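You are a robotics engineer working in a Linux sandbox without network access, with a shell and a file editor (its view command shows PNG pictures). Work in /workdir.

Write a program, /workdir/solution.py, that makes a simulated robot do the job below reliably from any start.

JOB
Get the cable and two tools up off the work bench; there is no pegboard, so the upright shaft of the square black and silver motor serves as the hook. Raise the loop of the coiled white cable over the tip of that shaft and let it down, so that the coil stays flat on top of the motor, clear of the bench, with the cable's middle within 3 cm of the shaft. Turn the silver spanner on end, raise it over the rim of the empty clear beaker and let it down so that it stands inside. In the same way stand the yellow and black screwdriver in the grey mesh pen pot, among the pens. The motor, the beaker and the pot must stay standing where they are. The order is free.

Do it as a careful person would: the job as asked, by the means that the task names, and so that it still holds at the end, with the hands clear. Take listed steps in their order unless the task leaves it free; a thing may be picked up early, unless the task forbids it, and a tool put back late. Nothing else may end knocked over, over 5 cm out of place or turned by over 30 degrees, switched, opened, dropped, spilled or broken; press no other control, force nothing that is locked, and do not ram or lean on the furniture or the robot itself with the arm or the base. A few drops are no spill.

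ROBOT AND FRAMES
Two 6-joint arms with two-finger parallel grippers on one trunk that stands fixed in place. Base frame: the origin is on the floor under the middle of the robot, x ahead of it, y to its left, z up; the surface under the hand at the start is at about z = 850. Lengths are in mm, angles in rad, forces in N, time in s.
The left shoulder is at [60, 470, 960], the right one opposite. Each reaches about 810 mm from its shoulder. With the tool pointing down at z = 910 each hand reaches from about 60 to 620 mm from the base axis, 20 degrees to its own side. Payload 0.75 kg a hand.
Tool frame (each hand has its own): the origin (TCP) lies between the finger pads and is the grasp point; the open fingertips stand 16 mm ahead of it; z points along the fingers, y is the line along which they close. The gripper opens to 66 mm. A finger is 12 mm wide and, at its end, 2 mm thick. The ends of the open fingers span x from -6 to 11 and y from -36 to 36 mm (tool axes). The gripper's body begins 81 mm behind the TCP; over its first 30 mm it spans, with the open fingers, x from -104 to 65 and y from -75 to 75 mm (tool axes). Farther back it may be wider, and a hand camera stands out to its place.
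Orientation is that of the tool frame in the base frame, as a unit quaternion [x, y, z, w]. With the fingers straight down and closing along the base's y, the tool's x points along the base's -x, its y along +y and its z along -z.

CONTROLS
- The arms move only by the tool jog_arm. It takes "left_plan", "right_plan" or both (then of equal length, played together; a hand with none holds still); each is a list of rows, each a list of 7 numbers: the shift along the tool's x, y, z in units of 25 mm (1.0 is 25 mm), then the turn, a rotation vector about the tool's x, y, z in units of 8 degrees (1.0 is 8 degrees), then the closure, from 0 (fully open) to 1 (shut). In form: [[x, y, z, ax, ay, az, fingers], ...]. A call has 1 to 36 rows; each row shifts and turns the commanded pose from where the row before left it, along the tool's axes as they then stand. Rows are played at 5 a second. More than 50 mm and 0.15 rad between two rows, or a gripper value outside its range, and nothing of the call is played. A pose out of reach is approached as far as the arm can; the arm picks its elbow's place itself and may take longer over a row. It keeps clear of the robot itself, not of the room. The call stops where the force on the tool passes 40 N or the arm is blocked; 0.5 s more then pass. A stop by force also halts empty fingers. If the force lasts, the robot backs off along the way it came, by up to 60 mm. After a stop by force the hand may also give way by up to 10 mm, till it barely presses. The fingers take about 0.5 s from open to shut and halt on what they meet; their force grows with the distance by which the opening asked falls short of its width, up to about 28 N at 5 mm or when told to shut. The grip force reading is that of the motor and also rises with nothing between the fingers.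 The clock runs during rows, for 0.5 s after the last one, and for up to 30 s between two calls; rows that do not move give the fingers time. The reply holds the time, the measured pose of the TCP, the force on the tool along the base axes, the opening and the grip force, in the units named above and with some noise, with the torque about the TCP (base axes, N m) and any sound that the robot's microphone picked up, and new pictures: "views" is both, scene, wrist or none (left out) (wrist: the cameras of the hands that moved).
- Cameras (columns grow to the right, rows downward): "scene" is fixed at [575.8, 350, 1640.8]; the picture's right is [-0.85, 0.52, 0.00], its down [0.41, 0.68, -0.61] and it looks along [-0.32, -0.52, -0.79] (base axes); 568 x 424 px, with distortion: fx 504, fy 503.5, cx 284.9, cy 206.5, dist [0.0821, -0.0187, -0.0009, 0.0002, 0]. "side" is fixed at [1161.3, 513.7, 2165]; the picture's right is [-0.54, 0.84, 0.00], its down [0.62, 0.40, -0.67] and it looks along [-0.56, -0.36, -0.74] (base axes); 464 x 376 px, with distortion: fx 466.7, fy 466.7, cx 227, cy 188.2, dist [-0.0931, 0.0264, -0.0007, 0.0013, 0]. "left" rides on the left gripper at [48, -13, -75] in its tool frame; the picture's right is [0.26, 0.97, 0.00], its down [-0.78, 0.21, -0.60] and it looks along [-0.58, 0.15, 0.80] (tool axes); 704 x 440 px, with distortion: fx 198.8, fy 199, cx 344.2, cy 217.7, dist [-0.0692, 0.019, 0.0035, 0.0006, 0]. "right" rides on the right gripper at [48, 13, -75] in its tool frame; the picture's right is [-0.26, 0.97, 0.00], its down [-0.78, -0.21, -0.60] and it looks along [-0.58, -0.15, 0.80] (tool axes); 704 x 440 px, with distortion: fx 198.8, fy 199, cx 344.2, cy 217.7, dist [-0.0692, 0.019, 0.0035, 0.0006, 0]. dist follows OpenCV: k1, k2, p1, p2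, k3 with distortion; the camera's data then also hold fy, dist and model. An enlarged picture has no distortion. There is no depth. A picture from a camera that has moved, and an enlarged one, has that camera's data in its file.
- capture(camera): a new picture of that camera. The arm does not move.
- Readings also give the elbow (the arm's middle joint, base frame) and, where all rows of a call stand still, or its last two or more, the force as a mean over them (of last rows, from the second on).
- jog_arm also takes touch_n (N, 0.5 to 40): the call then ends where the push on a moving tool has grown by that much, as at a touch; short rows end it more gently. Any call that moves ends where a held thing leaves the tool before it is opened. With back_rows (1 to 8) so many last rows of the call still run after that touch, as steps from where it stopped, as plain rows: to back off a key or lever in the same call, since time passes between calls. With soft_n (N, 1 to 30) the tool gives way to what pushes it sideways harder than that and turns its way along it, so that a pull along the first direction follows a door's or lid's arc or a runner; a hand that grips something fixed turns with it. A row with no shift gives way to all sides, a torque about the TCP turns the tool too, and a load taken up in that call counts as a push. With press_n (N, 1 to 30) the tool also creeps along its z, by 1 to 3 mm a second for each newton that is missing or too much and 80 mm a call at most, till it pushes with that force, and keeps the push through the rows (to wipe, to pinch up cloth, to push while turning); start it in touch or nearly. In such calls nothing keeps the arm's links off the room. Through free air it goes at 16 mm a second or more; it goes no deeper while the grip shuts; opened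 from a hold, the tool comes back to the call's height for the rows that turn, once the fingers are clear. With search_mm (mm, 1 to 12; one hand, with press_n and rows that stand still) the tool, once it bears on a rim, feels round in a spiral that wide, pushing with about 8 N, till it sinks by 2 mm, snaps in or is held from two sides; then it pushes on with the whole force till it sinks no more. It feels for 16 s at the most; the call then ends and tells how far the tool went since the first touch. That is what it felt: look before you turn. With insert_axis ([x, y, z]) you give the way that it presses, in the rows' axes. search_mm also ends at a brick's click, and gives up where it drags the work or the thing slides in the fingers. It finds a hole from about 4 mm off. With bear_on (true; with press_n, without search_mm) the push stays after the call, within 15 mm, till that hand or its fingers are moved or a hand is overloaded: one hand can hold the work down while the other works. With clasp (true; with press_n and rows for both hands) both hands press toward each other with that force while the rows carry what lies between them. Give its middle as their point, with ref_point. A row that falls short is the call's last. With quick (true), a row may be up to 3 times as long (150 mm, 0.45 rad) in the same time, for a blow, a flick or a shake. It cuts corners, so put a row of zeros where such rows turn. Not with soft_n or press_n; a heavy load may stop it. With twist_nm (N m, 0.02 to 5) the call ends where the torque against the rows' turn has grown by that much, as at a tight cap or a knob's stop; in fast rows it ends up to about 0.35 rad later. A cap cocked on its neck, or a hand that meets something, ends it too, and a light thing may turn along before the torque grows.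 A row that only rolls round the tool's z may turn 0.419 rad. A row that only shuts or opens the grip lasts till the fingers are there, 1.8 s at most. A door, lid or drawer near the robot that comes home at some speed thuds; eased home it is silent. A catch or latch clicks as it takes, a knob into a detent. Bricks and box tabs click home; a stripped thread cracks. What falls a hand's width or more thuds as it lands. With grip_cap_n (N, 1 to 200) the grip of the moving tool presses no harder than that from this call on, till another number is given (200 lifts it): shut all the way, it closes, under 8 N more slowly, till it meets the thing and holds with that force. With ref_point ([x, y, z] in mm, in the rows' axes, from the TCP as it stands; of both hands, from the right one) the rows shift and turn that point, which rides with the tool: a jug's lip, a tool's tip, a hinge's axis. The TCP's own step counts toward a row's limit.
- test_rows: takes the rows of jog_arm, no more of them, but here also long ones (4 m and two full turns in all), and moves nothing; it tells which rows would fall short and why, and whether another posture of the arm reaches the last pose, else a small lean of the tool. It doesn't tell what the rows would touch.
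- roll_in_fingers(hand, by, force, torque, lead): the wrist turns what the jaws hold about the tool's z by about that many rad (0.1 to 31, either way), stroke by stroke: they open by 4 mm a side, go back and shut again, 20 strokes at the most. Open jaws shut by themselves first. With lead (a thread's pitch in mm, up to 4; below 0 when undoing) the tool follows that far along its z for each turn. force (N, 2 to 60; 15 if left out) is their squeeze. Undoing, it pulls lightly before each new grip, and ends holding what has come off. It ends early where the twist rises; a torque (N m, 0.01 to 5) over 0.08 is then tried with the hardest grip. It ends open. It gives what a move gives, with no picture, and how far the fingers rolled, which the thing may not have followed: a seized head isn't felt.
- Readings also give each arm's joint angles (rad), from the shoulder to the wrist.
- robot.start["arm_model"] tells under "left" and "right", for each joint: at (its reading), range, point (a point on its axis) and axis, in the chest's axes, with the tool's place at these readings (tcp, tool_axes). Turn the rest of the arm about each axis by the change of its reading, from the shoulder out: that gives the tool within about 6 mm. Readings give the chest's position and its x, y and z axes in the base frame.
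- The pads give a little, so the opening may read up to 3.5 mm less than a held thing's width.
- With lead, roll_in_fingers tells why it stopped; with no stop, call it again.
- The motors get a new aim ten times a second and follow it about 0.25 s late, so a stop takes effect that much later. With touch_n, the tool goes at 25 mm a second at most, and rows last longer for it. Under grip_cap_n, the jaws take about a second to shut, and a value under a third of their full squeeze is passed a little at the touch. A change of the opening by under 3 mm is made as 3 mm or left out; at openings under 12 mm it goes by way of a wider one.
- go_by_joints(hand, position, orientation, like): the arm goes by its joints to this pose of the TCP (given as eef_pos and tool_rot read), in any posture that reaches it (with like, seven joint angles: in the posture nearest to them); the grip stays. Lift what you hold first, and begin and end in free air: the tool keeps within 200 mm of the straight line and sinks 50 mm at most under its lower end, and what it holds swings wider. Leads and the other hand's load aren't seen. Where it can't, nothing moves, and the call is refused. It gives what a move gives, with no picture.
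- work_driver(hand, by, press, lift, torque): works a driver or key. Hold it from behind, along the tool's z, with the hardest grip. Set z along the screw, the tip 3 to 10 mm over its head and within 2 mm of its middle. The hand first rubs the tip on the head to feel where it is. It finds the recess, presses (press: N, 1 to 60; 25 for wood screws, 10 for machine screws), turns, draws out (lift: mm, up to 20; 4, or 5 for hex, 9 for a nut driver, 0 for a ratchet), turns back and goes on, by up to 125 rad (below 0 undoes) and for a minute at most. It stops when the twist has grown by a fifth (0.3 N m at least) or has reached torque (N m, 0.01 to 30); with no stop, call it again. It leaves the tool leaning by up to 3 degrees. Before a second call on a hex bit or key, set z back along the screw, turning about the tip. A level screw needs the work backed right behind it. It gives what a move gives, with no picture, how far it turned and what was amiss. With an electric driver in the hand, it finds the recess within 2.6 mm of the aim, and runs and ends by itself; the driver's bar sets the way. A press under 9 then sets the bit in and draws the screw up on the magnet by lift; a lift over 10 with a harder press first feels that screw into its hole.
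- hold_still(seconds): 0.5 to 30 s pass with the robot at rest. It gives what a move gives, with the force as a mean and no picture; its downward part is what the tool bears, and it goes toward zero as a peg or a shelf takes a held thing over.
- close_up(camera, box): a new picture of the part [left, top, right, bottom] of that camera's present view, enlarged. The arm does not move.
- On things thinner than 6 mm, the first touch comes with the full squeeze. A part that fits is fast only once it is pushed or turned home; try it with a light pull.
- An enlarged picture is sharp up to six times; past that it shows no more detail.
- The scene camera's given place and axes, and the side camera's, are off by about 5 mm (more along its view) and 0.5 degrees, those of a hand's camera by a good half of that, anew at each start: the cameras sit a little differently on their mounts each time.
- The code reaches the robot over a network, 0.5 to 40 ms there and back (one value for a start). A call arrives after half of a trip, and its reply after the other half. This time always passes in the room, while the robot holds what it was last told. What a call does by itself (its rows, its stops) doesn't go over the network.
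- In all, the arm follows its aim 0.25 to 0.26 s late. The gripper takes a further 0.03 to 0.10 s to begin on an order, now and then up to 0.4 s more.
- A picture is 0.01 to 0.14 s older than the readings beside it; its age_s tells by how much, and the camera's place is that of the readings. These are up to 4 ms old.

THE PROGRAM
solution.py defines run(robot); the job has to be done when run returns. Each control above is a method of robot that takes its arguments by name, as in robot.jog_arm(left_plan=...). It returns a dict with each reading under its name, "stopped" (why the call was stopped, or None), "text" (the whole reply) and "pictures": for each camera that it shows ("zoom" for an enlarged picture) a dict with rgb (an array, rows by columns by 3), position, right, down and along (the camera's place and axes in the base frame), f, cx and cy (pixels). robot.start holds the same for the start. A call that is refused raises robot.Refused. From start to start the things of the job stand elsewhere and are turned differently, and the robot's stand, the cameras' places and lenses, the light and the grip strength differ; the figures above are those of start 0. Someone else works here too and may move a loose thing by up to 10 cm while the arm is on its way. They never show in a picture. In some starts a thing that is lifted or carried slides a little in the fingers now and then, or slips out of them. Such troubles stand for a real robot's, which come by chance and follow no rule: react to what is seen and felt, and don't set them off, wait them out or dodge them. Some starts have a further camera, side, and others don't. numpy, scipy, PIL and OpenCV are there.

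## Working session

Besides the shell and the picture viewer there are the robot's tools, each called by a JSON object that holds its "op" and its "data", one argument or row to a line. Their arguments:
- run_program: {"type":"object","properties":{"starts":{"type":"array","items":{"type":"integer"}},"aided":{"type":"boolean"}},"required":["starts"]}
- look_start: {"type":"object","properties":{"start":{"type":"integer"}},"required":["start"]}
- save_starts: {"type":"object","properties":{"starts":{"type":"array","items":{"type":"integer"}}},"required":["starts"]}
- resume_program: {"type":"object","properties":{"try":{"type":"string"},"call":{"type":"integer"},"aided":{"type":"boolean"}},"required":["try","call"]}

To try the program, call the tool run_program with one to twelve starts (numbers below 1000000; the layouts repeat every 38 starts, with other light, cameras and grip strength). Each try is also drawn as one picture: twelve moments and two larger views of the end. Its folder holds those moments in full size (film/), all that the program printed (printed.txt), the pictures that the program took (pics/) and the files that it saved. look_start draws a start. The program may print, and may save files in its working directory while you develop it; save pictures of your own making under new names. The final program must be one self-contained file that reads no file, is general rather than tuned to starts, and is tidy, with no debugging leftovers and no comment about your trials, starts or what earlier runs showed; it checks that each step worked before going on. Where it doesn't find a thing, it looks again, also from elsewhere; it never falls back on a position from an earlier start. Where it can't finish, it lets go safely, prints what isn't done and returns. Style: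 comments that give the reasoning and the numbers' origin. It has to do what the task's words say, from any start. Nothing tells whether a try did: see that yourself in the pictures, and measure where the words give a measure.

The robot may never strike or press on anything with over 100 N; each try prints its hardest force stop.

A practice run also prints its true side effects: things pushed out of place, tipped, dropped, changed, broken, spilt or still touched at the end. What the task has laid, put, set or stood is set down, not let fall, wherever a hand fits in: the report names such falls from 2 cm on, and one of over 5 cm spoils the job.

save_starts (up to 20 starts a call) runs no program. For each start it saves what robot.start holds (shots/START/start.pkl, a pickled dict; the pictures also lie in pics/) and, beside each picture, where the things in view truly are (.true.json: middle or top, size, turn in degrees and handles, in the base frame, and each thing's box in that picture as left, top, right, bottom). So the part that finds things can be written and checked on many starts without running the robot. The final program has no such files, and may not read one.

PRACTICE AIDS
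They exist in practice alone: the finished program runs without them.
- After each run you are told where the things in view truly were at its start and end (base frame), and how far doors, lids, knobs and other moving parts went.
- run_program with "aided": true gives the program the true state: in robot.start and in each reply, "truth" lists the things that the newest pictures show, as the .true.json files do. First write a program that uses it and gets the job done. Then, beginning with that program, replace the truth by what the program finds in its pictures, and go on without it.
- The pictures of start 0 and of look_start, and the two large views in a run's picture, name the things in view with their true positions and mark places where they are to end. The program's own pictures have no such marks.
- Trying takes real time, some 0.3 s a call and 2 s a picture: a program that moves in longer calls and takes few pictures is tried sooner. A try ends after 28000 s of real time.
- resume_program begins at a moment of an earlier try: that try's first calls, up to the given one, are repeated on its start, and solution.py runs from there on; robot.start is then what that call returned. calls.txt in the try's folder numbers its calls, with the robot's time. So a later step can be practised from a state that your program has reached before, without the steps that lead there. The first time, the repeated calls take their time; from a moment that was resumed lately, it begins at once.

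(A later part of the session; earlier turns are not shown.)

```bash
cd /workdir/dev; cat src/b_see.py
```

```text
EDGE, EDGE_ACROSS, LIGHT, SHINE, SHADE, YELLOW, CAP, NEW = range(8)


def silhouette(project, shape, solids):
    mask = np.zeros(shape, np.uint8)
    for points in solids:
        pixels = project(points)
        pixels = pixels[pixels[:, 0] > -1e4]
        if len(pixels) > 2:
            cv2.fillConvexPoly(mask, cv2.convexHull(pixels.round().astype(np.int32)), 1)
    return mask


def disc(radius):
    return cv2.getStructuringElement(cv2.MORPH_ELLIPSE, (2 * round(radius) + 1,) * 2)


class View:
    def __init__(self, picture, hidden=(), erased=()):
        self.rgb = picture["rgb"]
        self.place = np.array(picture["position"], float)
        self.axes = np.array([picture[key] for key in ("right", "down", "along")], float)
        self.focal = np.array([picture["f"], picture.get("fy", picture["f"])])
        self.centre = np.array([picture["cx"], picture["cy"]])
        self.dist = picture.get("dist", np.zeros(5))
        self.size = np.array(self.rgb.shape[1::-1])
        self.clear = 1 - silhouette(self.project, self.rgb.shape[:2], hidden)
        if len(erased):
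            gone = silhouette(self.project, self.rgb.shape[:2], erased)[..., None]
            self.rgb = np.where(gone, cv2.medianBlur(self.rgb, 121), self.rgb)

    def project(self, points):
        seen = (np.asarray(points, float) - self.place) @ self.axes.T
        x, y = np.moveaxis(seen[..., :2] / np.maximum(seen[..., 2:], 1e-3), -1, 0)
        k1, k2, p1, p2, k3 = self.dist
        r2 = x * x + y * y
        gain = 1 + r2 * (k1 + r2 * (k2 + r2 * k3))
        bent = np.stack([x * gain + 2 * p1 * x * y + p2 * (r2 + 2 * x * x),
                         y * gain + 2 * p2 * x * y + p1 * (r2 + 2 * y * y)], -1)
        limit = 2.2 * ((np.maximum(self.centre, self.size - self.centre) / self.focal) ** 2).sum()
        return np.where((r2 < limit)[..., None], self.centre + self.focal * bent, -1e5)


def blur(image, sigma):
    return cv2.GaussianBlur(image, (0, 0), sigma)


def cues(log, earlier, clear, grain):
    usual = (log[clear] if clear.any() else log[0])[::7]
    bright = edged = blur(log.mean(2), 0.7)
    new = np.zeros_like(bright)
    if earlier is not None:
        change = blur(log - earlier, 0.8)
        change -= cv2.medianBlur(np.clip(128.5 + 200 * change, 0, 255).astype(np.uint8), 61) / np.float32(200) - 0.64
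        edged = change.mean(2)
        new = np.clip((np.sqrt((change ** 2).mean(2)) - 0.03) / 0.15, 0, 1)
    gx, gy = (cv2.Sobel(edged, cv2.CV_32F, *order, scale=1 / 8) for order in ((1, 0), (0, 1)))
    xx, yy, xy = (blur(product, 0.9) for product in (gx * gx, gy * gy, gx * gy))
    energy = xx + yy + 0.02 ** 2
    light = np.tanh((bright - np.median(usual.mean(1))) / 0.5)
    shine, shade = (np.tanh(cv2.morphologyEx(bright, hat, disc(4 / grain)) / 0.1)
                    for hat in (cv2.MORPH_TOPHAT, cv2.MORPH_BLACKHAT))
    r, g, b = np.moveaxis(blur(log, 1.0) - np.median(usual - usual.mean(1, keepdims=True), 0), -1, 0)
    yellow = np.clip((g - b - np.abs(r - g - 0.1) - 0.1) / 0.25, 0, 1)
    cap = np.clip((np.maximum(r - np.maximum(g, b), b - r) - 0.15) / 0.25, 0, 1)
    return (xx - yy) / energy, 2 * xy / energy, light, shine, shade, yellow, cap, new


class Patch:
    def __init__(self, view, centre, radius, earlier=None):
        self.place = view.place
        along = unit(centre - view.place)
        right = unit(np.cross(view.axes[1], along))
        self.axes = np.array([right, np.cross(along, right), along])
        distance = np.linalg.norm(centre - view.place)
        grain = np.clip(distance / view.focal[0], 1.0, 1.8)
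        self.focal, self.half = distance / grain, int(radius / grain)
        steps = np.arange(-self.half, self.half + 1) / self.focal
        rays = along + steps[None, :, None] * right + steps[:, None, None] * self.axes[1]

        def resample(source):
            pixels = source.project(source.place + rays).astype(np.float32)
            shrink = source.focal[0] / self.focal
            rgb = blur(source.rgb, 0.4 * shrink) if shrink > 1.3 else source.rgb
            rgb = cv2.remap(rgb, pixels, None, cv2.INTER_LINEAR, borderMode=cv2.BORDER_REPLICATE)
            clear = cv2.erode(cv2.remap(source.clear, pixels, None, cv2.INTER_NEAREST), np.ones((5, 5), np.uint8))
            return np.log(rgb + np.float32(12)), clear > 0

        self.log, clear = resample(view)
        earlier, was_clear = resample(earlier) if earlier else (None, True)
        clear &= was_clear
        clear[[0, -1]] = clear[:, [0, -1]] = False
        self.clear = clear.astype(np.float32)
        self.cues = np.concatenate([cue * clear for cue in cues(self.log, earlier, clear, grain)]).astype(np.float32)

    def project(self, points):
        seen = (points - self.place) @ self.axes.T
        return (self.half + self.focal * seen[..., :2] / np.maximum(seen[..., 2:], 1)).astype(np.float32)

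    def share(self, points):
        return float(cv2.remap(self.clear, self.project(points)[None], None, cv2.INTER_NEAREST).mean())

    def score(self, model, R, places):
        points, tangents = model.points @ R.T, model.tangents @ R.T
        rays = points + places.mean(0) - self.place
        across = unit(np.cross(tangents, rays) + 1e-9)
        points = points + model.offsets[:, None] * across + model.lifts[:, None] * np.cross(tangents, across)
        points, rays, tangents = points @ self.axes.T, rays @ self.axes.T, tangents @ self.axes.T
        run = tangents[:, :2] * rays[:, 2:] - rays[:, :2] * tangents[:, 2:]
        double = 2 * np.arctan2(run[:, 1], run[:, 0])
        weights = model.weights * np.select([model.cues == EDGE, model.cues == EDGE_ACROSS],
                                            [-np.cos(double), -np.sin(double)], 1)
        origins, points = ((places - self.place) @ self.axes.T).astype(np.float32), points.astype(np.float32)
        scale = np.float32(self.focal) / np.maximum(origins[:, 2:] + points[:, 2], 1)
        u = (origins[:, :1] + points[:, 0]) * scale + self.half
        v = np.clip((origins[:, 1:2] + points[:, 1]) * scale + self.half, 0, 2 * self.half)
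        v += (model.cues * (2 * self.half + 1)).astype(np.float32)
        return cv2.remap(self.cues, u, v, cv2.INTER_LINEAR) @ weights.astype(np.float32)


def segment(a, b, count, thick=0):
    points = np.linspace(a, b, count)
    return [(point, unit(points[-1] - points[0]), thick) for point in points]


def axis(low, high, count, thick=0, y=0, z=0):
    return segment((low, y, z), (high, y, z), count, thick)


def circle(centre, radius, count, span=(0, 360)):
    angles = np.radians(span[0] + (np.arange(count) + 0.5) / count * (span[1] - span[0]))
    return [(centre + radius * level(a), level(a + np.pi / 2), 0) for a in angles]


def square(half, z, count):
    corners = [half * 2 ** 0.5 * level(a) + z * UP for a in np.radians([45, 135, 225, 315, 45])]
    return [spot for a, b in zip(corners, corners[1:]) for spot in segment(a + (b - a) / 6, b + (a - b) / 6, count)]


def pens(low, high, count):
    return [spot for a, b, _ in pen_rods() for spot in segment(a + low * (b - a), a + high * (b - a), count)]


class Model:
    def __init__(self, period, *parts):
        rows, self.marks = [], []
        for spots, *marks in parts:
            for cue, offset, weight in marks:
                self.marks.append((cue, offset, weight))
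                sides = {-offset, offset}
                channels = (EDGE, EDGE_ACROSS) if cue == EDGE else (cue,)
                rows += [(*point, *tangent, side, max(thick ** 2 - side ** 2, 0) ** 0.5, channel,
                          weight / len(spots) / len(sides), len(self.marks) - 1)
                         for (point, tangent, thick), side, channel in itertools.product(spots, sides, channels)]
        table = np.array(rows)
        self.points, self.tangents = table[:, :3], table[:, 3:6]
        self.offsets, self.lifts, self.cues = table[:, 6], table[:, 7], table[:, 8].astype(int)
        counted = (self.cues != EDGE_ACROSS) & (table[:, 9] > 0)
        self.weights = table[:, 9] / table[counted, 9].sum()
        self.part = table[:, 10].astype(int)
        self.outline = self.points[counted]
        self.reach = np.hypot(*self.outline[:, :2].T).max()
        self.period = np.radians(period)


def handle(x):
    return [(axis(x - 93, x - 87, 2, 14), (YELLOW, 6, 2), (YELLOW, 24, -2)),
            (axis(x - 74, x - 28, 3, 15), (YELLOW, 0, -2.5)),
            (axis(x - 16, x, 2, 13), (YELLOW, 7, 3), (YELLOW, 21, -2)),
            (axis(x - 112, x + 16, 2), (YELLOW, 0, -1.5))]


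MODELS = {
    "cable": Model(
        360,
        (circle((0, 0, 0), RING_R, 14, (-70, 250)), (EDGE, RING_TUBE, 3), (LIGHT, 0, 4), (LIGHT, 10, -4)),
        (axis(57, 71, 2, y=12.5) + axis(57, 71, 2, y=-12.5), (EDGE, 6, 1.2), (LIGHT, 0, 1.8), (LIGHT, 12, -1))),
    "spanner": Model(
        360,
        (segment((-52, 7.5, 0), (60, 5.2, 0), 7) + segment((-52, -7.5, 0), (60, -5.2, 0), 7), (EDGE, 0, 2)),
        (axis(-52, 60, 6), (LIGHT, 2, 1.5), (SHINE, 3, 1), (LIGHT, 11, -0.7), (EDGE, 19, -0.5), (YELLOW, 0, -2)),
        (axis(-115, -97, 2) + axis(97, 115, 2), (EDGE, 5, -0.7)),
        (circle((75.5, 0, 1), 8.5, 8, (-140, 140)), (EDGE, 0, 2), (SHINE, 0, 0.3)),
        (circle((75.5, 0, 1), 2, 2), (SHINE, 0, -0.4), (SHADE, 0, 1)),
        (circle((-72, 0, 0), 12.5, 3, (50, 145)) + circle((-72, 0, 0), 12.5, 3, (-145, -50)),
         (EDGE, 0, 0.7), (SHINE, 0, 1.2), (LIGHT, 0, 0.3))),
    "spanner on edge": Model(
        360,
        (segment((-48, 0, 16), (58, 0, 13), 9), (SHINE, 0, 3), (LIGHT, 0, 3), (LIGHT, 7, -2.5), (EDGE, 2, 2), (YELLOW, 0, -2)),
        (axis(-76, -64, 2, z=22) + axis(71, 79, 2, z=17), (SHINE, 1, 1.5), (LIGHT, 0, 0.5), (EDGE, 4, 1)),
        (axis(-110, -93, 3, z=14) + axis(93, 110, 3, z=14), (EDGE, 2, -1), (SHINE, 0, -1))),
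    "screwdriver": Model(
        360,
        *handle(0),
        (axis(-75, -30, 4, 15), (LIGHT, 6, -0.5)),
        (axis(-85, -35, 4), (EDGE, 16.5, 0.8)),
        (axis(14, 82, 7), (EDGE, 2, 2.4), (SHINE, 0, 1.8))),
    "motor": Model(
        90,
        (square(27, MOTOR_H - 1, 3), (EDGE, 0, 4)),
        (square(21, MOTOR_H, 2), (LIGHT, 0, 3)),
        (square(34, MOTOR_H - 4, 2), (LIGHT, 0, -2)),
        (square(27, 3, 2), (EDGE, 0, 1.5)),
        (square(24, 35, 2), (LIGHT, 0, -1)),
        (segment((0, 0, MOTOR_H + 5), (0, 0, SHAFT_H - 4), 2), (EDGE, 3.5, 1.3), (SHADE, 3, 0.7))),
    "beaker": Model(
        0,
        (circle((0, 0, 95), 34, 24), (EDGE, 0, 2.5), (SHADE, 0, 5), (SHADE, 4, -2.5), (SHINE, 0, -1)),
        (circle((0, 0, 2), 32, 12), (EDGE, 0, 1.2)),
        (segment((0, 0, 15), (0, 0, 80), 5), (EDGE, 32.5, 1.7), (SHADE, 32.5, 0.5))),
    "pot": Model(
        120,
        (circle((0, 0, 97), 39, 20), (EDGE, 0, 3), (SHINE, 0, 4), (SHINE, 4.5, -1.5)),
        (circle((0, 0, 3), 39, 12), (EDGE, 0, 2.5)),
        (pens(0.8, 0.95, 2), (CAP, 0, 3), (CAP, 10, -2), (EDGE, 4, 1.5), (LIGHT, 0, -1.5)),
        (pens(0.25, 0.65, 3), (EDGE, 3, 1.5), (LIGHT, 0, 1))),
}


RAISED = {
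    "cable": MODELS["cable"],
    "spanner": Model(
        360,
        (segment((-52, 7, 0), (60, 5.2, 0), 7) + segment((-52, -7, 0), (60, -5.2, 0), 7), (EDGE, 1, 3)),
        (axis(-52, 60, 10), (NEW, 0, 4), (NEW, 13, -3)),
        (circle((75.5, 0, 1), 8.5, 8), (NEW, 0, 1.5)),
        (circle((-72, 0, 0), 11.5, 3, (50, 145)) + circle((-72, 0, 0), 11.5, 3, (-145, -50)), (NEW, 0, 1.5)),
        (axis(-110, -98, 3) + axis(98, 110, 3), (NEW, 0, -3))),
    "screwdriver": Model(
        360,
        *handle(-6),
        (axis(22, 96, 8), (EDGE, 2, 2.5), (NEW, 0, 2.5), (NEW, 8, -2), (YELLOW, 0, -2)),
        (axis(95, 100, 2), (NEW, 0, 1)),
        (axis(106, 116, 3), (NEW, 0, -1))),
}
STOOD = {
    **RAISED,
    "screwdriver": Model(
        360,
        (axis(-95, -87, 2, 14), (YELLOW, 7, 3), (YELLOW, 26, -2)),
        (axis(-16, 0, 2, 13), (YELLOW, 6, 2)),
        (axis(-78, -24, 5), (NEW, 8, 2), (NEW, 25, -1.5), (EDGE, 16, 1))),
}


def grid(spans, steps):
    axes = [np.arange(-int(span / step), int(span / step) + 1) * step for span, step in zip(spans, steps)]
    return np.stack(np.meshgrid(*axes, indexing="ij"), -1).reshape(-1, len(axes))


def fit(patches, model, pose, shift, twist, step=3.0, doubt=0.02):
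    spans = np.array([*shift, *twist], float)
    steps = step * np.array([1, 1, 1, *[1 / model.reach] * 3])
    best, window = np.zeros(6), spans
    for _ in range(3):
        moves, turns = best[:3] + grid(window[:3], steps[:3]), best[3:] + grid(window[3:], steps[3:])
        scores = np.array([sum(patch.score(model, R, pose.p + moves) for patch in patches) for R in turn(turns) @ pose.R])
        away = ((moves / (spans[:3] + 1e-9)) ** 2).sum(1) + ((turns / (spans[3:] + 1e-9)) ** 2).sum(1)[:, None]
        k, n = np.unravel_index(np.argmax(scores - doubt * away), scores.shape)
        best = np.concatenate([moves[n], turns[k]])
        window, steps = 1.01 * steps * (spans > 0), steps / 2
    return float(scores[k, n]), Pose(pose.p + best[:3], turn(best[3:]) @ pose.R)


def search(patch, model, centre, spans, count=8):
    found = []
    step = 6.0 / model.reach
    yaws = np.linspace(0, model.period, int(model.period / step) + 1, endpoint=False)
    tiles = np.ceil(np.array(spans) / 72).astype(int)
    half = np.array(spans) / tiles
    for i, j in np.ndindex(*tiles):
        places = centre + (*((2 * np.array([i, j]) + 1 - tiles) * half), 0) + grid((*(half + 2), 0), (4, 4, 1))
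        if patch.share(places[::37]) == 0:
            continue
        scores = np.array([patch.score(model, rot_z(yaw), places) for yaw in yaws])
        best, turned = scores.max(0), scores.argmax(0)
        for _ in range(3):
            n = best.argmax()
            found.append((best[n], Pose(places[n], rot_z(yaws[turned[n]]))))
            best[np.linalg.norm(places - places[n], axis=1) < 12] = -1
    found.sort(key=lambda item: -item[0])
    twist = (0, 0, step if model.period else 0)
    return sorted((fit([patch], model, pose, (4, 4, 0), twist, 2.0, 0) for _, pose in found[:count]), key=lambda item: -item[0])


def share(patch, model, pose):
    return patch.share(pose.apply(model.outline))


def find_hand(patches, tcp, solids, height):
    moves = grid((48, 48, height), (2, 2, 4))
    scores = -0.05 * ((moves / (48, 48, 20)) ** 2).sum(1)
    for patch in patches:
        hand, whole = (silhouette(patch.project, patch.clear.shape, part) for part in (solids[:5], solids))
        fringe = cv2.dilate(hand, disc(9)) > whole
        template = (hand / max(hand.sum(), 1) - fringe / max(fringe.sum(), 1)).astype(np.float32)
        new = np.split(patch.cues, 8)[NEW] - patch.clear / 2
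        match = cv2.matchTemplate(np.pad(new, 80), template, cv2.TM_CCORR)
        scores += cv2.remap(match, 80 + patch.project(tcp + moves)[None] - patch.project(tcp), None, cv2.INTER_LINEAR)[0]
    return scores.max() / len(patches), moves[scores.argmax()]


def find_held(patches, name, tool, held, resting):
    model, doubt = (STOOD[name], 0.8) if resting else (RAISED[name], 0.2)
    height = 6 * (len(patches) > 1 and not resting)
    found = []
    moves = grid((20, 8, 8), (5, 4, 4))
    away = 0.02 * ((moves / (20, 8, 8)) ** 2).sum(1)
    for droop, swing in itertools.product(np.radians(np.arange(-72, 73, 4)), np.radians([-6, -3, 0, 3, 6])):
        slipped = pivoted(name, held, droop, swing)
        if long_end(name, held) * slipped.R[2, 0] > -0.6:
            pose = tool @ slipped
            places = pose.p + np.outer(moves[:, 0], pose.R[:, 0]) + moves[:, [1, 2, 0]] * (1, 1, 0)
            scores = sum(patch.score(model, pose.R, places) for patch in patches) - away - doubt * abs(droop)
            found.append((scores.max(), Pose(places[scores.argmax()], pose.R)))
    return fit(patches, model, max(found, key=lambda item: item[0])[1], (5, 5, height), (0.06, 0.06, 0.06))


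def find_stood(patch, name, end, foot):
    found = []
    feet = grid((36, 36, 0), (4, 4, 1))
    rolls = (0, 45, 90, 135) if name == "spanner" else (0,)
    for angles in itertools.product(range(0, 360, 10), (6, 12, 18, 24, 30, 35, 40, 45), rolls):
        heading, lean, roll = np.radians(angles)
        frame = rot_z(heading) @ rot_y(lean) @ rot_z(roll)
        lifted = max(92 - 72 / np.tan(lean), 0)
        at_rim = feet + (92 - lifted) * np.tan(lean) * level(heading)
        inside = np.maximum(np.linalg.norm(feet, axis=1), np.linalg.norm(at_rim, axis=1)) < 41
        places = foot + feet[inside] + lifted * UP + LENGTH[name] / 2 * frame[:, 2]
        R = frame @ rot_y(end * np.pi / 2)
        scores = patch.score(STOOD[name], R, places)
        found.append((scores.max(), Pose(places[scores.argmax()], R)))
    return fit([patch], STOOD[name], max(found, key=lambda item: item[0])[1], (4, 4, 4), (0.06, 0.06, 0))
```

```bash
cd /workdir/dev; cat src/c_arm.py src/d_plan.py
```

```text
class Setback(Exception):
    pass


OPEN = 66.0
HELD_WIDTH = {"cable": (6, 16), "spanner": (2, 21), "screwdriver": (22, 38)}


class Arm:
    def __init__(self, robot, side):
        self.robot, self.side = robot, side
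        sign = 1 if side == "left" else -1
        start = robot.start
        self.shoulder = np.array(start["chest position"]) + start["arm_model"][side]["point"][1]
        self.parked = Pose(np.array([190.0, 300 * sign, BENCH + 280]), pointing(-0.9 * sign))
        self.offset = np.zeros(3)
        self.closure = 0.0
        self.shapes = {}
        self.read(start)
        self.aim = self.pose

    def read(self, reply):
        self.pose = Pose(reply[self.side + "_eef_pos"] + self.offset,
                         Rotation.from_quat(reply[self.side + "_tool_rot"]).as_matrix())
        self.opening = reply[self.side + "_gripper_width"]

    def correct(self, by):
        by = np.clip(self.offset + by, -60, 60) - self.offset
        self.offset, self.shoulder = self.offset + by, self.shoulder + by
        self.pose, self.aim = self.pose.shifted(by), self.aim.shifted(by)

    def joints(self, pose):
        return inverse(self.shoulder, pose)

    def slack(self, pose):
        return joint_room(self.joints(pose))

    def shape(self, opening):
        key = round(opening / 4)
        if key not in self.shapes:
            blocks = [fill(b) for b in hand_blocks(self.side, 4 * key)]
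            self.shapes[key] = np.concatenate(blocks[:4]), np.concatenate(blocks[4:])
        return self.shapes[key]

    def solids(self):
        elbow = forward(self.shoulder, self.joints(self.pose))[1]
        cube = 35 * np.array(list(itertools.product((-1, 1), repeat=3)))
        links = [np.concatenate([elbow + cube, end + cube]) for end in (self.shoulder, self.pose.apply((0, 0, -HAND)))]
        return [self.pose.apply(fill(block)) for block in hand_blocks(self.side, self.opening)] + links

    def holds(self):
        return self.closure == 1 and self.opening > 1

    def play(self, poses, closures=None, **options):
        rows, last = [], self.aim
        for pose, closure in zip(poses, closures or [self.closure] * len(poses)):
            step = last.inverse() @ pose
            rows.append([*(step.p / 25).tolist(), *(np.degrees(turn_between(np.eye(3), step.R)) / 8).tolist(), closure])
            last = pose
        self.closure = rows[-1][6]
        for first in range(0, len(rows), 36):
            reply = self.robot.jog_arm(**{self.side + "_plan": rows[first:first + 36]}, views="none", **options)
            self.read(reply)
            if reply["stopped"]:
                self.aim = self.pose
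                raise Setback(f"the {self.side} arm was {reply['stopped']}")
        self.aim = Pose(self.pose.p, last.R)

    def glide(self, poses, speed):
        sag = self.aim.R @ self.pose.R.T
        poses = [self.aim] + [Pose(pose.p, sag @ pose.R) for pose in poses]
        cost = np.cumsum([0] + [stride(a, b) for a, b in zip(poses, poses[1:])])
        count = int(1.5 * cost[-1] / speed) + 1
        t = np.arange(1, count + 1) / count
        places = np.interp((3 * t ** 2 - 2 * t ** 3) * cost[-1], cost, np.arange(len(poses)))
        first = np.minimum(places.astype(int), len(poses) - 2)
        self.play([poses[i].toward(poses[i + 1], s - i) for i, s in zip(first, places)])

    def move(self, pose, speed=18.0):
        self.glide([pose], speed)
        self.settle(pose)

    def settle(self, pose):
        for _ in range(3):
            if flat_distance(pose.p, self.pose.p) < 2.5 and abs(pose.p[2] - self.pose.p[2]) < 8:
                break
            self.glide([pose], 18.0)

    def set_fingers(self, opening):
        self.play([self.aim] * 3, [1 - opening / OPEN] * 3)

    def press(self, rows, closure):
        self.play([self.aim] * rows, [closure] * rows, press_n=3, insert_axis=(-UP @ self.aim.R).tolist())

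    def shut(self):
        try:
            self.press(6, 1.0)
        except Setback:
            self.play([self.aim] * 5, [1.0] * 5)

    def lower(self, pose):
        for stroke in range(12):
            height = self.pose.p[2]
            rows = int(np.clip((height - pose.p[2]) / 1.5 + 4, 6, 16))
            self.press(rows, self.closure)
            if stroke and height - self.pose.p[2] < 0.2 * rows or self.pose.p[2] < pose.p[2] - 25:
                break
            if self.pose.p[2] > pose.p[2] + 20 and flat_distance(self.pose.p, pose.p) > 4:
                self.glide([pose.shifted((self.pose.p - pose.p) * UP)], 18)
        return self.pose.p[2] - pose.p[2]
CLUTTER_TOP = BENCH + 80
ABOVE_ALL = BENCH + 160
SAFE_GAP = 8.0
GOOD_GAP = 30.0
WIDE_GAP = 50.0
GRIP_OPENING = {"cable": 34.0, "spanner": 42.0, "screwdriver": 62.0}
GRIP_SPOTS = {"spanner": {-36: 0, 40: 0.5, -46: 1.5, 52: 2, -22: 2, 24: 2.5}, "screwdriver": {-58: 0, -70: 0.5, -46: 2}}
LET_GO = {"cable": 20.0, "spanner": 40.0, "screwdriver": 56.0}


class Room:
    def __init__(self, things, stood, arms, arm, without=()):
        self.arm, self.things = arm, things
        self.rods = [rod for name, pose in things.items() if name not in without for rod in rods(name, pose)]
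        self.rods += [rod for name in stood for rod in rods("stood tool", things[name])]
        self.rods.append((np.zeros(3), 2000 * UP, 40))
        for other in arms:
            self.rods.append((other.shoulder - 130 * UP, other.shoulder + 40 * UP, 85))
            if other is not arm:
                tool = other.pose
                wrist = tool.apply((0, 0, -HAND))
                elbow = forward(other.shoulder, other.joints(tool))[1]
                self.rods += [(tool.apply((0, 0, 16)), tool.apply((0, 0, -81)), 70),
                              (tool.apply((-15, 0, -75)), tool.apply((-15, 0, -135)), 110),
                              (tool.p, wrist, 50), (wrist, elbow, 50), (elbow, other.shoulder, 50)]
        self.bounds = [(np.minimum(a, b) - r, np.maximum(a, b) + r) for a, b, r in self.rods]
        corners = [pose.p[:2] for pose in things.values()] + [a.shoulder[:2] for a in arms]
        self.sides = ConvexHull(corners + [(-100, 0)]).equations

    def over_clutter(self, points):
        inside = 45 - (points[:, :2] @ self.sides[:, :2].T + self.sides[:, 2]).max(1)
        return np.maximum(np.maximum(inside, points[:, 2] - CLUTTER_TOP), SAFE_GAP).min()

    def limbs(self, tool, opening):
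        fingers, body = (tool.apply(points) for points in self.arm.shape(opening))
        elbow = forward(self.arm.shoulder, self.arm.joints(tool))[1]
        return fingers, body, np.linspace(tool.apply((0, 0, -HAND)), elbow, 8)

    def ball_gap(self, points, radii):
        low, high = points.min(0) - 35 - WIDE_GAP, points.max(0) + 35 + WIDE_GAP
        near = [rod for rod, (a, b) in zip(self.rods, self.bounds) if (a < high).all() and (b > low).all()]
        return min([WIDE_GAP] + [(rod_distance(points, rod) - radii).min() for rod in near])

    def gap(self, tool, opening, load=None):
        fingers, body, forearm = self.limbs(tool, opening)
        gaps = [body[:, 2].min() - BENCH, self.over_clutter(body),
                self.ball_gap(np.concatenate([fingers, body]), 0), self.ball_gap(forearm, 35)]
        if load is not None:
            gaps.append(self.ball_gap(tool.apply(load[:, :3]), load[:, 3]))
        return min(gaps)

    def way(self, goal, opening, load=None, swayed=None):
        arm = self.arm
        swayed = np.array([(0.0, 0, 16, 0)]) if swayed is None else swayed
        least = min(SAFE_GAP, min(self.gap(pose, opening, load) for pose in (arm.pose, goal)) - 3)
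        q0, q1 = arm.joints(arm.pose), arm.joints(goal)
        t = np.linspace(0, 1, int(np.abs(q1 - q0).max() / 0.07) + 8)[1:-1]
        best, limit = None, np.inf
        for arch, wrist_lead in itertools.product((0, 0.1, 0.2, 0.35, 0.5, 0.7), (0, 0.9, -0.9)):
            path = q0 + np.outer(t, q1 - q0)
            path[:, 1] -= arch * np.sin(np.pi * t) ** 0.6
            path[:, 3:] += np.outer(wrist_lead * t * (1 - t), (q1 - q0)[3:])
            poses = [forward(arm.shoulder, q)[0] for q in path] + [goal]
            cost = 0
            for before, pose in zip([arm.pose] + poses, poses):
                gap, balls = self.gap(pose, opening, load), pose.apply(swayed[:, :3])
                risk = (2 * ((WIDE_GAP - min(gap, self.ball_gap(balls, swayed[:, 3]) + 10)) / 20) ** 3
                        + (max(ABOVE_ALL - balls[:, 2].min(), 0) / 40) ** 2)
                cost += np.inf if gap < least else (0.5 + risk) * stride(before, pose)
                if cost >= limit:
                    break
            else:
                best, limit = poses, cost
        if best is None:
            raise Setback("there is no free way for the arm")
        return best

    def clear_share(self, tool, camera, points):
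        fingers, body, forearm = self.limbs(tool, 20)
        solid = np.concatenate([fingers, body, forearm]) - camera
        radii = np.repeat([5, 12, 40], [len(fingers), len(body), len(forearm)])[:, None]
        along = solid @ unit(points - camera).T
        aside = (solid ** 2).sum(1)[:, None] - along ** 2
        hidden = ((aside < radii ** 2) & (along < np.linalg.norm(points - camera, axis=1))).any(0)
        return 1 - hidden.mean()


def raised(arm, pose, most):
    for lift in np.arange(most, 0, -10.0):
        if arm.slack(pose.shifted(lift * UP)) > 0.06:
            return pose.shifted(lift * UP)
    return pose


def lookout(arm, R, spot):
    for height, inward in itertools.product((ABOVE_ALL, ABOVE_ALL - 30, ABOVE_ALL - 60), range(0, 81, 20)):
        back = (height - spot[2]) / -R[2, 2] + 16
        pose = Pose(spot - back * R[:, 2] + inward * unit((arm.shoulder - spot) * (1, 1, 0)), R)
        if arm.slack(pose) > 0.06:
            return pose
    raise Setback("the hand cannot get a view of it")


def shortfall(gap):
    return np.inf if gap < 0 else (max(GOOD_GAP - gap, 0) / 10) ** 2 + max(SAFE_GAP - gap, 0)


def strain(arm, poses):
    slack = min(arm.slack(pose) for pose in poses)
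    return np.inf if slack < 0.02 else 30 * max(0.4 - slack, 0) ** 2 + 100 * max(0.16 - slack, 0)


def grasps(name):
    half = GRIP_OPENING[name] / 2 + 2
    tips = np.array([(x, y, 16) for x in (-5, 7) for y in (-half, half)])

    def grasp(spot, heading, lean, flipped, roll=0.0):
        R = turn(roll * level(heading)) @ pointing(heading, lean, flipped)
        depth = (REST[name] + (tips @ R[2]).min() - R[2, 0]) / R[2, 2]
        return Pose(spot - R @ (1, 0, depth), R)

    if name == "cable":
        angles, leans = np.radians(np.arange(60, 301, 20)), np.radians([0, 12, 24, 32, 38])
        for angle, side, lean in itertools.product(angles, (1, -1), leans):
            cost = 2 * lean + 0.8 * (abs(angle - np.pi) - 0.9) ** 2
            yield cost, grasp(RING_R * level(angle), angle + side * np.pi / 2, lean, False)
        return
    rolls = np.radians([0, 10, -10, 18, -18] if name == "screwdriver" else [0])
    leans = np.radians([-20, -10, 0, 10, 20, 30])
    for (spot, cost), roll, lean, flipped in itertools.product(GRIP_SPOTS[name].items(), rolls, leans, (True, False)):
        cost += 4 * abs(lean) + 7 * abs(roll) + 0.7 * (not flipped)
        yield cost, grasp(np.array([spot, 0, 0]), np.pi * (spot > 0), lean, flipped, roll)


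def in_hand(name, grip):
    return grip.inverse() @ Pose(-3.5 * UP, rot_y(0.08)) if name == "screwdriver" else grip.inverse()


STANCES = {"spanner": [(np.radians(12), -3, -3), (np.radians(18), -4, -4)], "screwdriver": [(np.radians(5), 11, 25)]}
HOVER = {"cable": 48.0, "spanner": 130.0, "screwdriver": 158.0}


@dataclass
class Placing:
    cost: float
    above: Pose
    down: Pose
    home: Pose
    away: Pose


def placings(name, held, target):
    if name == "cable":
        for yaw in np.radians(np.arange(0, 360, 15)):
            flat = rot_z(yaw) @ (np.eye(3) if held.R[2, 2] < 0 else np.diag([1.0, -1, -1]))
            off_finger = unit((flat @ held.R.T @ held.p) * (1, 1, 0))
            ring = Pose(target.p + (MOTOR_H + REST[name]) * UP - 8 * level(yaw) - 2 * off_finger, flat)
            down = ring @ held.inverse()
            yield Placing(0, down.shifted(HOVER[name] * UP), down, down, down.shifted(40 * UP))
        return
    tip, top = held.apply(tool_ends(name, held))
    along = unit(tip - top)
    across = unit(np.cross((0, 0, 1), along))
    frame = np.stack([along, across, np.cross(along, across)])
    headings, askews = np.radians(np.arange(0, 360, 15)), np.radians([0, 30, -30, 60, -60, 90, -90, 180] if name == "screwdriver" else [0])
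    for heading, askew, (tilt, *feet) in itertools.product(headings, askews, STANCES[name]):
        toward = heading + askew
        cost = 2.5 * (1 - np.cos(askew)) + 5 * (tilt - STANCES[name][0][0])
        if name == "screwdriver":
            cost += (1 + np.cos(3 * (toward - bearing(target.R[:, 0])))) ** 2
        way = -np.cos(tilt) * UP - np.sin(tilt) * level(toward)
        side = unit(np.cross(level(heading), way))
        R = np.stack([way, side, np.cross(way, side)], 1) @ frame
        down, home = (Pose(target.p + FLOOR * UP + foot * level(toward) - R @ tip, R) for foot in feet)
        yield Placing(cost, down.shifted(HOVER[name] * UP), down, home, home.shifted(-40 * R[:, 2] + 10 * UP))


def load_balls(name, held):
    balls = carried_balls(name)
    return np.column_stack([held.apply(balls[:, :3]), balls[:, 3]])


def best_placing(room, cameras, name, held, target, start, habit=0.15, limit=np.inf, shun=()):
    arm, options = room.arm, []
    q0 = arm.joints(start)
    for placing in placings(name, held, target):
        q = arm.joints(placing.above)
        if joint_room(q) > 0.02:
            placing.cost += strain(arm, [placing.above, placing.down, placing.home, placing.away]) + habit * np.abs(q - q0)[3:].sum()
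            placing.cost += 20 * sum(np.linalg.norm(turn_between(R, placing.above.R)) < 0.45 for R in shun)
            options.append(placing)
    load = load_balls(name, held)
    mouth = target.apply([(*32 * level(a)[:2], 85) for a in np.arange(8) * np.pi / 4])
    best = None
    for placing in sorted(options, key=lambda option: option.cost):
        if placing.cost >= limit:
            break
        if name == "cable":
            plugs = placing.down.apply(load[-4:, :3])
            under = plugs * (1, 1, 0) + (BENCH + 10) * UP
            crowding = min([np.inf] + [rod_distance(under, rod).min() for other, pose in room.things.items()
                                       if other not in ("cable", "motor") for rod in rods(other, pose)])
            placing.cost += (max(80 - crowding, 0) / 30) ** 2
            gap = min(room.gap(placing.above, LET_GO[name]) + 12, room.over_clutter(plugs) + 8, crowding)
        else:
            gap = min(room.gap(placing.home, LET_GO[name]), room.gap(placing.away, LET_GO[name]) + 8)
        placing.cost += shortfall(gap)
        if placing.cost >= limit:
            continue
        shares = [min(room.clear_share(placing.above, camera, points) for points in (placing.above.apply(load[:, :3]), mouth))
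                  for camera in cameras]
        placing.cost += 8 * (1 - max(shares)) ** 2 + 2 * (1 - min(shares)) ** 2
        if placing.cost < limit:
            best, limit = placing, placing.cost
    return best


def best_grasp(rooms, cameras, name, thing, target, tried, habit=0.0):
    options = []
    for room in rooms:
        for cost, grip in grasps(name):
            tool = thing @ grip
            cost += strain(room.arm, [tool, tool.shifted(60 * UP)])
            cost += sum(side == room.arm.side and np.allclose(grip.R, old.R) for side, old in tried)
            options.append((cost + habit * np.linalg.norm(turn_between(room.arm.pose.R, tool.R)), room, grip))
    best, limit = None, np.inf
    for cost, room, grip in sorted(options, key=lambda option: option[0]):
        if cost >= limit:
            break
        tool = thing @ grip
        cost += shortfall(min(room.gap(tool.shifted(lift * UP), GRIP_OPENING[name]) for lift in (0, 70)))
        placing = cost < limit and best_placing(room, cameras, name, in_hand(name, grip), target, tool, limit=limit - cost)
        if placing:
            best, limit = (room.arm, grip), cost + placing.cost
    if best is None:
        raise Setback("no hand can take it from where it lies")
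    return best
```

```bash
cd /workdir/dev; cat src/e_job.py; cat src/logger.py; cat mk.sh
```

```text
SURE = {"motor": 0.6, "cable": 0.62, "pot": 0.42, "screwdriver": 0.72, "spanner": 0.6, "spanner on edge": 0.74, "beaker": 0.47}
EXPECTED = 0.12
SURE_NEAR = {"cable": 0.62, "spanner": 0.33, "spanner on edge": 0.5, "screwdriver": 0.6}
SURE_HAND = 0.3
SURE_HELD = {"cable": 0.45, "spanner": 0.5, "screwdriver": 0.5}
SURE_PLACED = {"cable": 0.45, "spanner": 0.45, "screwdriver": 0.6}
AREA_MIDDLE, AREA_SPANS = np.array([420.0, 0.0, BENCH]), (216, 576)
EASIEST_FIRST = ("motor", "cable", "pot", "screwdriver", "spanner", "beaker")
ORDER = ("cable", "spanner", "screwdriver")
ATTEMPTS = 9


def note(*words):
    pass


def discs(centre, *sizes):
    return np.array([centre + radius * level(a) + height * UP for radius, height in sizes for a in np.arange(12) * np.pi / 6])


class Camera:
    def __init__(self, robot, name):
        self.robot, self.name = robot, name
        self.whole = View(robot.start["pictures"][name])
        self.skews = {}
        self.backdrops = {}

    def skew(self, name=None):
        return self.skews.get(name, np.median(list(self.skews.values()) or [np.zeros(3)], 0))

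    def frame(self, points):
        pixels = self.whole.project(points + self.skew())
        pixels = np.clip(pixels[pixels[:, 0] > -1e4], 0, self.whole.size).astype(int)
        if len(pixels) > 1 and np.ptp(pixels, axis=0).min() > 20:
            return [*pixels.min(0).tolist(), *pixels.max(0).tolist()]

    def picture(self, box=None):
        if box:
            return self.robot.close_up(camera=self.name, box=box)["pictures"]["zoom"]
        return self.robot.capture(camera=self.name)["pictures"][self.name]


@dataclass
class Load:
    name: str
    arm: Arm
    origin: Pose
    offset: np.ndarray
    grip: Pose
    held: Pose
    ray: np.ndarray = None
    returns: int = 0

    @property
    def pose(self):
        return self.arm.pose @ self.held


class Job:
    def __init__(self, robot):
        self.robot = robot
        self.arms = [Arm(robot, side) for side in ("left", "right")]
        self.cameras = [Camera(robot, name) for name in ("scene", "side") if name in robot.start["pictures"]]
        self.eyes = [camera.whole.place for camera in self.cameras]
        self.things = {}
        self.looks = {name: name for pair in TARGET.items() for name in pair}
        self.placed = {}
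        self.load = None
        self.tried = {name: [] for name in TARGET}

    def view(self, camera, picture, target=None, shown=None, erased=()):
        hidden = [solid + camera.skew(target) for arm in self.arms if arm is not shown for solid in arm.solids()]
        return View(picture, hidden, erased)

    def wrist_patch(self, arm, centre, radius):
        picture = self.robot.capture(camera=arm.side)["pictures"][arm.side]
        view = View({**picture, "position": picture["position"] + arm.offset}, arm.solids()[:4])
        return Patch(view, centre, radius)

    def candidates(self, name, look, patches, centre, spans):
        model, sure = MODELS[look], SURE[look]
        known = self.things.get(name) if look == self.looks[name] else None
        guesses = [known] if known else []
        centre = np.array([*centre[:2], BENCH + REST.get(name, 0)])
        for camera, patch in patches.items():
            found = search(patch, model, centre + camera.skew(name), spans)[:2]
            guesses += [pose.shifted(-camera.skew(name)) for score, pose in found if score > sure - 0.05]
        for guess in guesses:
            support, sightings = EXPECTED * (guess is known), {}
            for camera, patch in patches.items():
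                window = 8 if guess is known and name in camera.skews else 25 if camera.skews else 45
                twist = (0, 0, 0.1 if model.period else 0)
                score, pose = fit([patch], model, guess.shifted(camera.skew(name)), (window, window, 0), twist)
                visible = share(patch, model, pose)
                note("locate", name, camera.name, guess is known, score, visible, pose, look)
                support += score - sure * visible
                if score > (max(visible, 0.4) * (sure - EXPECTED) if guess is known else sure):
                    sightings[camera] = pose
            if sightings:
                yield support, look, guess is known, sightings

    def locate(self, name, patches, centre, spans, refine=True):
        looks = [name, "spanner on edge"] if name == "spanner" and self.tried[name] else [name]
        options = [option for look in looks for option in self.candidates(name, look, patches, centre, spans)]
        if not options:
            return False
        _, self.looks[name], unmoved, sightings = max(options, key=lambda option: option[0])
        if refine or not unmoved:
            place = np.mean([pose.p - camera.skew(name) for camera, pose in sightings.items()], 0)
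            self.things[name] = Pose(place, next(iter(sightings.values())).R)
            for camera, pose in sightings.items():
                camera.skews[name] = pose.p - place
        return True

    def survey(self, pictures=None):
        patches = {camera: Patch(self.view(camera, pictures[camera.name] if pictures else camera.picture()),
                                 AREA_MIDDLE + 40 * UP, 700) for camera in self.cameras}
        finished = [*self.placed, *(TARGET[name] for name in self.placed)]
        return [name for name in EASIEST_FIRST if name not in finished
                and (name in self.things and self.locate(name, patches, self.things[name].p, (110, 110))
                     or self.locate(name, patches, AREA_MIDDLE, AREA_SPANS))]

    def hunt(self, name):
        for y in (0, -350, 350):
            spot = AREA_MIDDLE + (0, y, 0)
            views = {camera: self.view(camera, camera.picture(camera.frame(discs(spot, (300, 0))))) for camera in self.cameras}
            if self.locate(name, {camera: Patch(view, spot, 400) for camera, view in views.items()}, spot, (216, 216)):
                return
        for arm, y in itertools.product(self.arms, (60, 330)):
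            spot = np.array([400, np.sign(arm.shoulder[1]) * y, BENCH + REST.get(name, 0)])
            self.travel(arm, lookout(arm, pointing(bearing(spot - arm.shoulder), 0.5), spot))
            if name in self.survey():
                return self.park()
            found = search(self.wrist_patch(arm, spot, 400), MODELS[self.looks[name]], spot, (216, 216))
            self.park()
            if found and found[0][0] > SURE[self.looks[name]]:
                self.things[name] = found[0][1]
                return
        raise Setback(f"the {name} is nowhere to be seen")

    def surroundings(self, name):
        top = HOVER[name] + LENGTH.get(name, MOTOR_H) + 25
        centre = self.things[TARGET[name]].p
        return centre + top / 3 * UP, discs(centre, (150, 0), (160, 95), (110, top))

    def take_backdrops(self, name):
        target, patches = TARGET[name], {}
        centre, points = self.surroundings(name)
        for camera in self.cameras:
            balls = load_balls(name, self.things[name].shifted(camera.skew(name)))
            ghost = [discs(ball[:3], (ball[3] + 12, 0), (ball[3], ball[3])) for ball in balls]
            box = camera.frame(points)
            picture = camera.picture(box)
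            camera.backdrops[name] = box, self.view(camera, picture, erased=ghost)
            patches[camera] = Patch(self.view(camera, picture), centre, 280)
        if not self.locate(target, patches, self.things[target].p, (110, 110)):
            raise Setback(f"a closer look does not show the {target}")

    def room(self, arm, *without):
        stood = [TARGET[name] for name in self.placed if name in LENGTH]
        return Room(self.things, stood, self.arms, arm, without)

    def travel(self, arm, goal):
        opening = max(arm.opening, OPEN * (1 - arm.closure))
        if self.load and self.load.arm is arm:
            name, held = self.load.name, self.load.held
            droops = (0, 0.45, 0.9) if name in LENGTH else (0,)
            swayed = np.concatenate([load_balls(name, pivoted(name, held, droop)) for droop in droops])
            arm.glide(self.room(arm, name).way(goal, opening, load_balls(name, held), swayed), 22)
        else:
            arm.glide(self.room(arm).way(goal, opening), 35)
        arm.settle(goal)

    def rise(self, arm, height):
        if height - arm.pose.p[2] > 15:
            arm.glide([raised(arm, arm.pose, height - arm.pose.p[2])], 18)

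    def park(self):
        for arm in self.arms:
            if np.linalg.norm(arm.pose.p - arm.offset - arm.parked.p) > 40:
                self.rise(arm, ABOVE_ALL)
                self.travel(arm, arm.parked.shifted(arm.offset))
            arm.correct(-arm.offset)

    def aim_by_wrist(self, arm, name):
        model, guess = MODELS[self.looks[name]], self.things[name]
        patch = self.wrist_patch(arm, guess.p, 220)
        score, seen = fit([patch], model, guess, (100, 100, 0), (0, 0, 0.3), doubt=0.1)
        note("hover", name, score, share(patch, model, seen), guess, seen, patch, arm.pose)
        if flat_distance(seen.p, guess.p) > 25 or score < max(share(patch, model, seen), 0.4) * SURE_NEAR[self.looks[name]]:
            return False
        arm.correct(guess.p - seen.p)
        self.things[name] = Pose(guess.p, seen.R)
        return True

    def pick(self, name):
        def choose(arms, habit):
            return best_grasp([self.room(arm, name) for arm in arms], self.eyes, name, self.things[name],
                              self.things[TARGET[name]], self.tried[name], habit)

        arm, grip = choose(self.arms, 0.0)
        arm.closure = 1 - GRIP_OPENING[name] / OPEN
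        self.travel(arm, lookout(arm, (self.things[name] @ grip).R, self.things[name].p))

        confirmed = name in self.survey()
        guess = self.things[name]
        patch = self.wrist_patch(arm, guess.p, 280)
        found = search(patch, MODELS[self.looks[name]], guess.p, (45, 45) if confirmed else (130, 130))
        note("lookout", name, confirmed, guess, found[:3], patch, arm.pose)
        if not found or found[0][0] < SURE_NEAR[self.looks[name]]:
            raise Setback(f"the hand's camera does not find the {name}")
        seen = found[0][1]
        self.things[name] = Pose(guess.p if confirmed else seen.p, seen.R)
        arm, grip = choose([arm], 1.0)
        arm.correct(self.things[name].p - seen.p)
        hover = (self.things[name] @ grip).shifted(50 * UP)
        self.travel(arm, raised(arm, hover, 70))
        arm.move(hover)
        if not self.aim_by_wrist(arm, name):
            raise Setback(f"the {name} is no longer under the hand")

        self.tried[name].append((arm.side, grip))
        for _ in range(3):
            tool = self.things[name] @ grip
            arm.move(tool.shifted(20 * UP))
            short = arm.lower(tool)
            note("down", name, short, tool, arm.pose)
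            if short > 14:
                raise Setback(f"the fingers met something above the {name}")
            arm.correct(-short * UP)
            if not self.aim_by_wrist(arm, name):
                raise Setback(f"the {name} is not between the fingers")
            if flat_distance((self.things[name] @ grip).p, arm.pose.p) < 8:
                break
            self.rise(arm, tool.p[2] + 20)
        held = in_hand(name, grip)
        self.load = load = Load(name, arm, arm.pose, arm.offset, held, held)
        arm.shut()
        note("shut", name, arm.opening, arm.pose)
        if not HELD_WIDTH[name][0] < arm.opening < HELD_WIDTH[name][1]:
            arm.set_fingers(GRIP_OPENING[name])
            raise Setback(f"the fingers did not close on the {name}")
        if name == "spanner" and arm.opening < 8:
            load.grip = load.held = held @ Pose(8 * UP, turn((np.pi / 2, 0, 0)))

    def changes(self, camera, name, picture, shown=None):
        target = TARGET[name]
        patch = Patch(self.view(camera, picture, target, shown), self.surroundings(name)[0], 280, camera.backdrops[name][1])
        patch.place = patch.place - camera.skew(target)
        return patch

    def sight(self, load, resting):
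        name, arm, target, model = load.name, load.arm, TARGET[load.name], RAISED[load.name]
        pictures = {camera: camera.picture(camera.backdrops[name][0]) for camera in self.cameras}
        cameras = [camera for camera in self.cameras if target in camera.skews]
        if name in LENGTH and not resting:
            patches = [self.changes(camera, name, pictures[camera], arm) for camera in cameras]
            patches = [patch for patch in patches if patch.share(arm.pose.apply(arm.shape(arm.opening)[0])) > 0.5]
            if not patches:
                return False
            score, astray = find_hand(patches, arm.pose.p, arm.solids(), 16 * (len(patches) > 1))
            note("hand", name, score, astray, len(patches), patches, resting, arm.pose)
            if score < SURE_HAND:
                return False
            arm.correct(astray)
        plain = {camera: Patch(self.view(camera, picture), self.surroundings(name)[0], 280) for camera, picture in pictures.items()}
        if not self.locate(target, plain, self.things[target].p, (110, 110), False):
            return False
        patches = [self.changes(camera, name, pictures[camera]) for camera in cameras]
        patches = [patch for patch in patches if share(patch, model, load.pose) > 0.4]
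        if not patches:
            return False
        if name in LENGTH:
            score, seen = find_held(patches, name, arm.pose, load.held if resting else load.grip, resting)
        else:
            score, seen = fit(patches, model, load.pose, (32, 32, 20 * (len(patches) > 1 and not resting)), (0.18, 0.18, 0.3), 4.0)
        visible = sum(share(patch, model, seen) for patch in patches)
        note("sight", name, score, visible, len(patches), load.pose, seen, self.things[target], patches, resting, arm.pose)
        if score < SURE_HELD[name] * max(visible, 0.4):
            return False
        if name == "cable":
            arm.correct(((seen @ load.held.inverse()).p - arm.pose.p) * (1, 1, 0))
        elif resting and seen.R[:, 0] @ load.pose.R[:, 0] > np.cos(0.2):
            return True
        load.held = arm.pose.inverse() @ seen
        ray = UP if len(patches) > 1 else patches[0].place - seen.p
        load.ray = ray / ray[2]
        return True

    def well_placed(self, load):
        target = self.things[TARGET[load.name]].p
        if load.name == "cable":
            return flat_distance(load.pose.p, target) < 18 and flat_distance(load.pose.apply((RING_TO_MIDDLE, 0, 0)), target) < 22
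        return flat_distance(load.pose.apply(tool_ends(load.name, load.held)[0]), target) < 28

    def place(self, load):
        name, arm = load.name, load.arm
        shun, aimed = [], False
        self.rise(arm, arm.pose.p[2] + 130)
        arm.correct(-arm.offset)
        for _ in range(10):
            if not arm.holds():
                raise Setback("it slipped out of the fingers")
            placing = best_placing(self.room(arm, name), self.eyes, name, load.held, self.things[TARGET[name]], arm.pose,
                                   habit=3.0 if aimed else 0.15, shun=shun)
            if placing is None:
                raise Setback("the hand cannot bring it there")
            near = (flat_distance(arm.pose.p, placing.above.p) < 15
                    and np.linalg.norm(turn_between(arm.pose.R, placing.above.R)) < 0.14)
            self.travel(arm, placing.above)
            if not (aimed and near):
                aimed = self.sight(load, False)
                if not aimed:
                    shun.append(placing.above.R)
                continue
            short = arm.lower(placing.down)
            note("lowered", name, short, placing.down, arm.pose)
            if -30 < short < (16 if name == "cable" else 30):
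                arm.correct(-short * load.ray)
                self.sight(load, True)
                if arm.holds() and self.well_placed(load):
                    return self.let_go(load, placing)
            elif name in LENGTH and abs(RIM_H - FLOOR - short) < 25:
                arm.correct((RIM_H - FLOOR - short) * load.ray)
            self.rise(arm, placing.above.p[2])
            aimed = False
        raise Setback("it could not be brought into place")

    def let_go(self, load, placing):
        arm = load.arm
        if load.name == "screwdriver":
            rim = self.things["pot"].p + 34 * unit(placing.home.p - placing.down.p)
            home = arm.pose.shifted((rim - load.pose.apply((9, 0, 0))) * (1, 1, 0))
            self.rise(arm, home.p[2] + 55)
            arm.move(home.shifted((arm.pose.p - home.p) * UP), 8)
            arm.lower(home)
            note("leant", load.name, home, arm.pose)
        self.things[load.name] = load.pose
        self.placed[load.name] = load.held
        arm.set_fingers(LET_GO[load.name])
        arm.glide([arm.pose.shifted(placing.away.p - placing.home.p)], 10)
        self.rise(arm, arm.pose.p[2] + 90)

    def put_back(self, load):
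        arm, name = load.arm, load.name
        if not arm.holds():
            if flat_distance(load.pose.p, self.things[TARGET[name]].p) < 50 and load.pose.p[2] > BENCH + 50:
                self.placed.setdefault(name, load.held)
            return
        load.returns += 1
        if load.returns <= 3:
            if flat_distance(arm.pose.p, load.origin.p) > 40 or np.linalg.norm(turn_between(arm.pose.R, load.origin.R)) > 0.3:
                self.rise(arm, BENCH + 80 + HOVER[name] * (1 + (name != "cable")))
                self.travel(arm, raised(arm, load.origin, 130))
            arm.correct(load.offset - arm.offset)
            arm.move(load.origin.shifted(40 * UP))
            arm.lower(load.origin)
        elif load.returns == 4:
            arm.lower(arm.pose.shifted((load.origin.p - arm.pose.p) * UP))
        arm.set_fingers(GRIP_OPENING[name])

    def in_place(self, name):
        target = TARGET[name]
        foot = self.things[target].p
        for camera in self.cameras:
            patch = self.changes(camera, name, camera.picture(camera.backdrops[name][0]))
            if name == "cable":
                score, pose = search(patch, RAISED[name], foot + (MOTOR_H + REST[name]) * UP, (24, 24))[0]
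                good = flat_distance(pose.apply((RING_TO_MIDDLE, 0, 0)), foot) < 30
            else:
                score, pose = find_stood(patch, name, long_end(name, self.placed[name]), foot + FLOOR * UP)
                good = True
            note("in place", name, camera.name, score, good, pose, foot, patch, self.placed[name])
            if good and score > SURE_PLACED[name]:
                return True
        return False

    def attempt(self, name):
        seen = self.survey()
        for wanted in (name, TARGET[name]):
            if wanted not in seen:
                self.hunt(wanted)
        self.take_backdrops(name)
        self.pick(name)
        self.place(self.load)

    def do(self):
        self.survey(self.robot.start["pictures"])
        attempts = dict.fromkeys(ORDER, 0)
        for _ in range(2 * len(ORDER) * ATTEMPTS):
            try:
                if self.load:
                    self.put_back(self.load)
                    self.load = None
                self.park()
                self.placed = {name: held for name, held in self.placed.items() if self.in_place(name)}
                left = [name for name in ORDER if name not in self.placed and attempts[name] < ATTEMPTS]
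                if not left:
                    break
                name = min(left, key=lambda name: attempts[name] // 3)
                attempts[name] += 1
                self.attempt(name)
            except (Setback, self.robot.Refused) as trouble:
                print(f"Setback: {trouble}.")
        for name, target in TARGET.items():
            print(f"The {name} is in its place at the {target}." if name in self.placed else f"Not done: the {name} is not at the {target}.")


def run(robot):
    Job(robot).do()
#!/bin/bash
# usage: mk.sh [log|scene|final]
cd /workdir/dev
for f in a_geom b_see c_arm d_plan e_job; do cat src/$f.py; echo; echo; done > ../solution.py
[ "$1" != final ] && cat logger.py >> ../solution.py
[ "$1" = scene ] && sed -i 's/^_SCENE_ONLY=False/_SCENE_ONLY=True/' ../solution.py
python -m py_compile ../solution.py && wc -l ../solution.pycat: src/logger.py: No such file or directory
```

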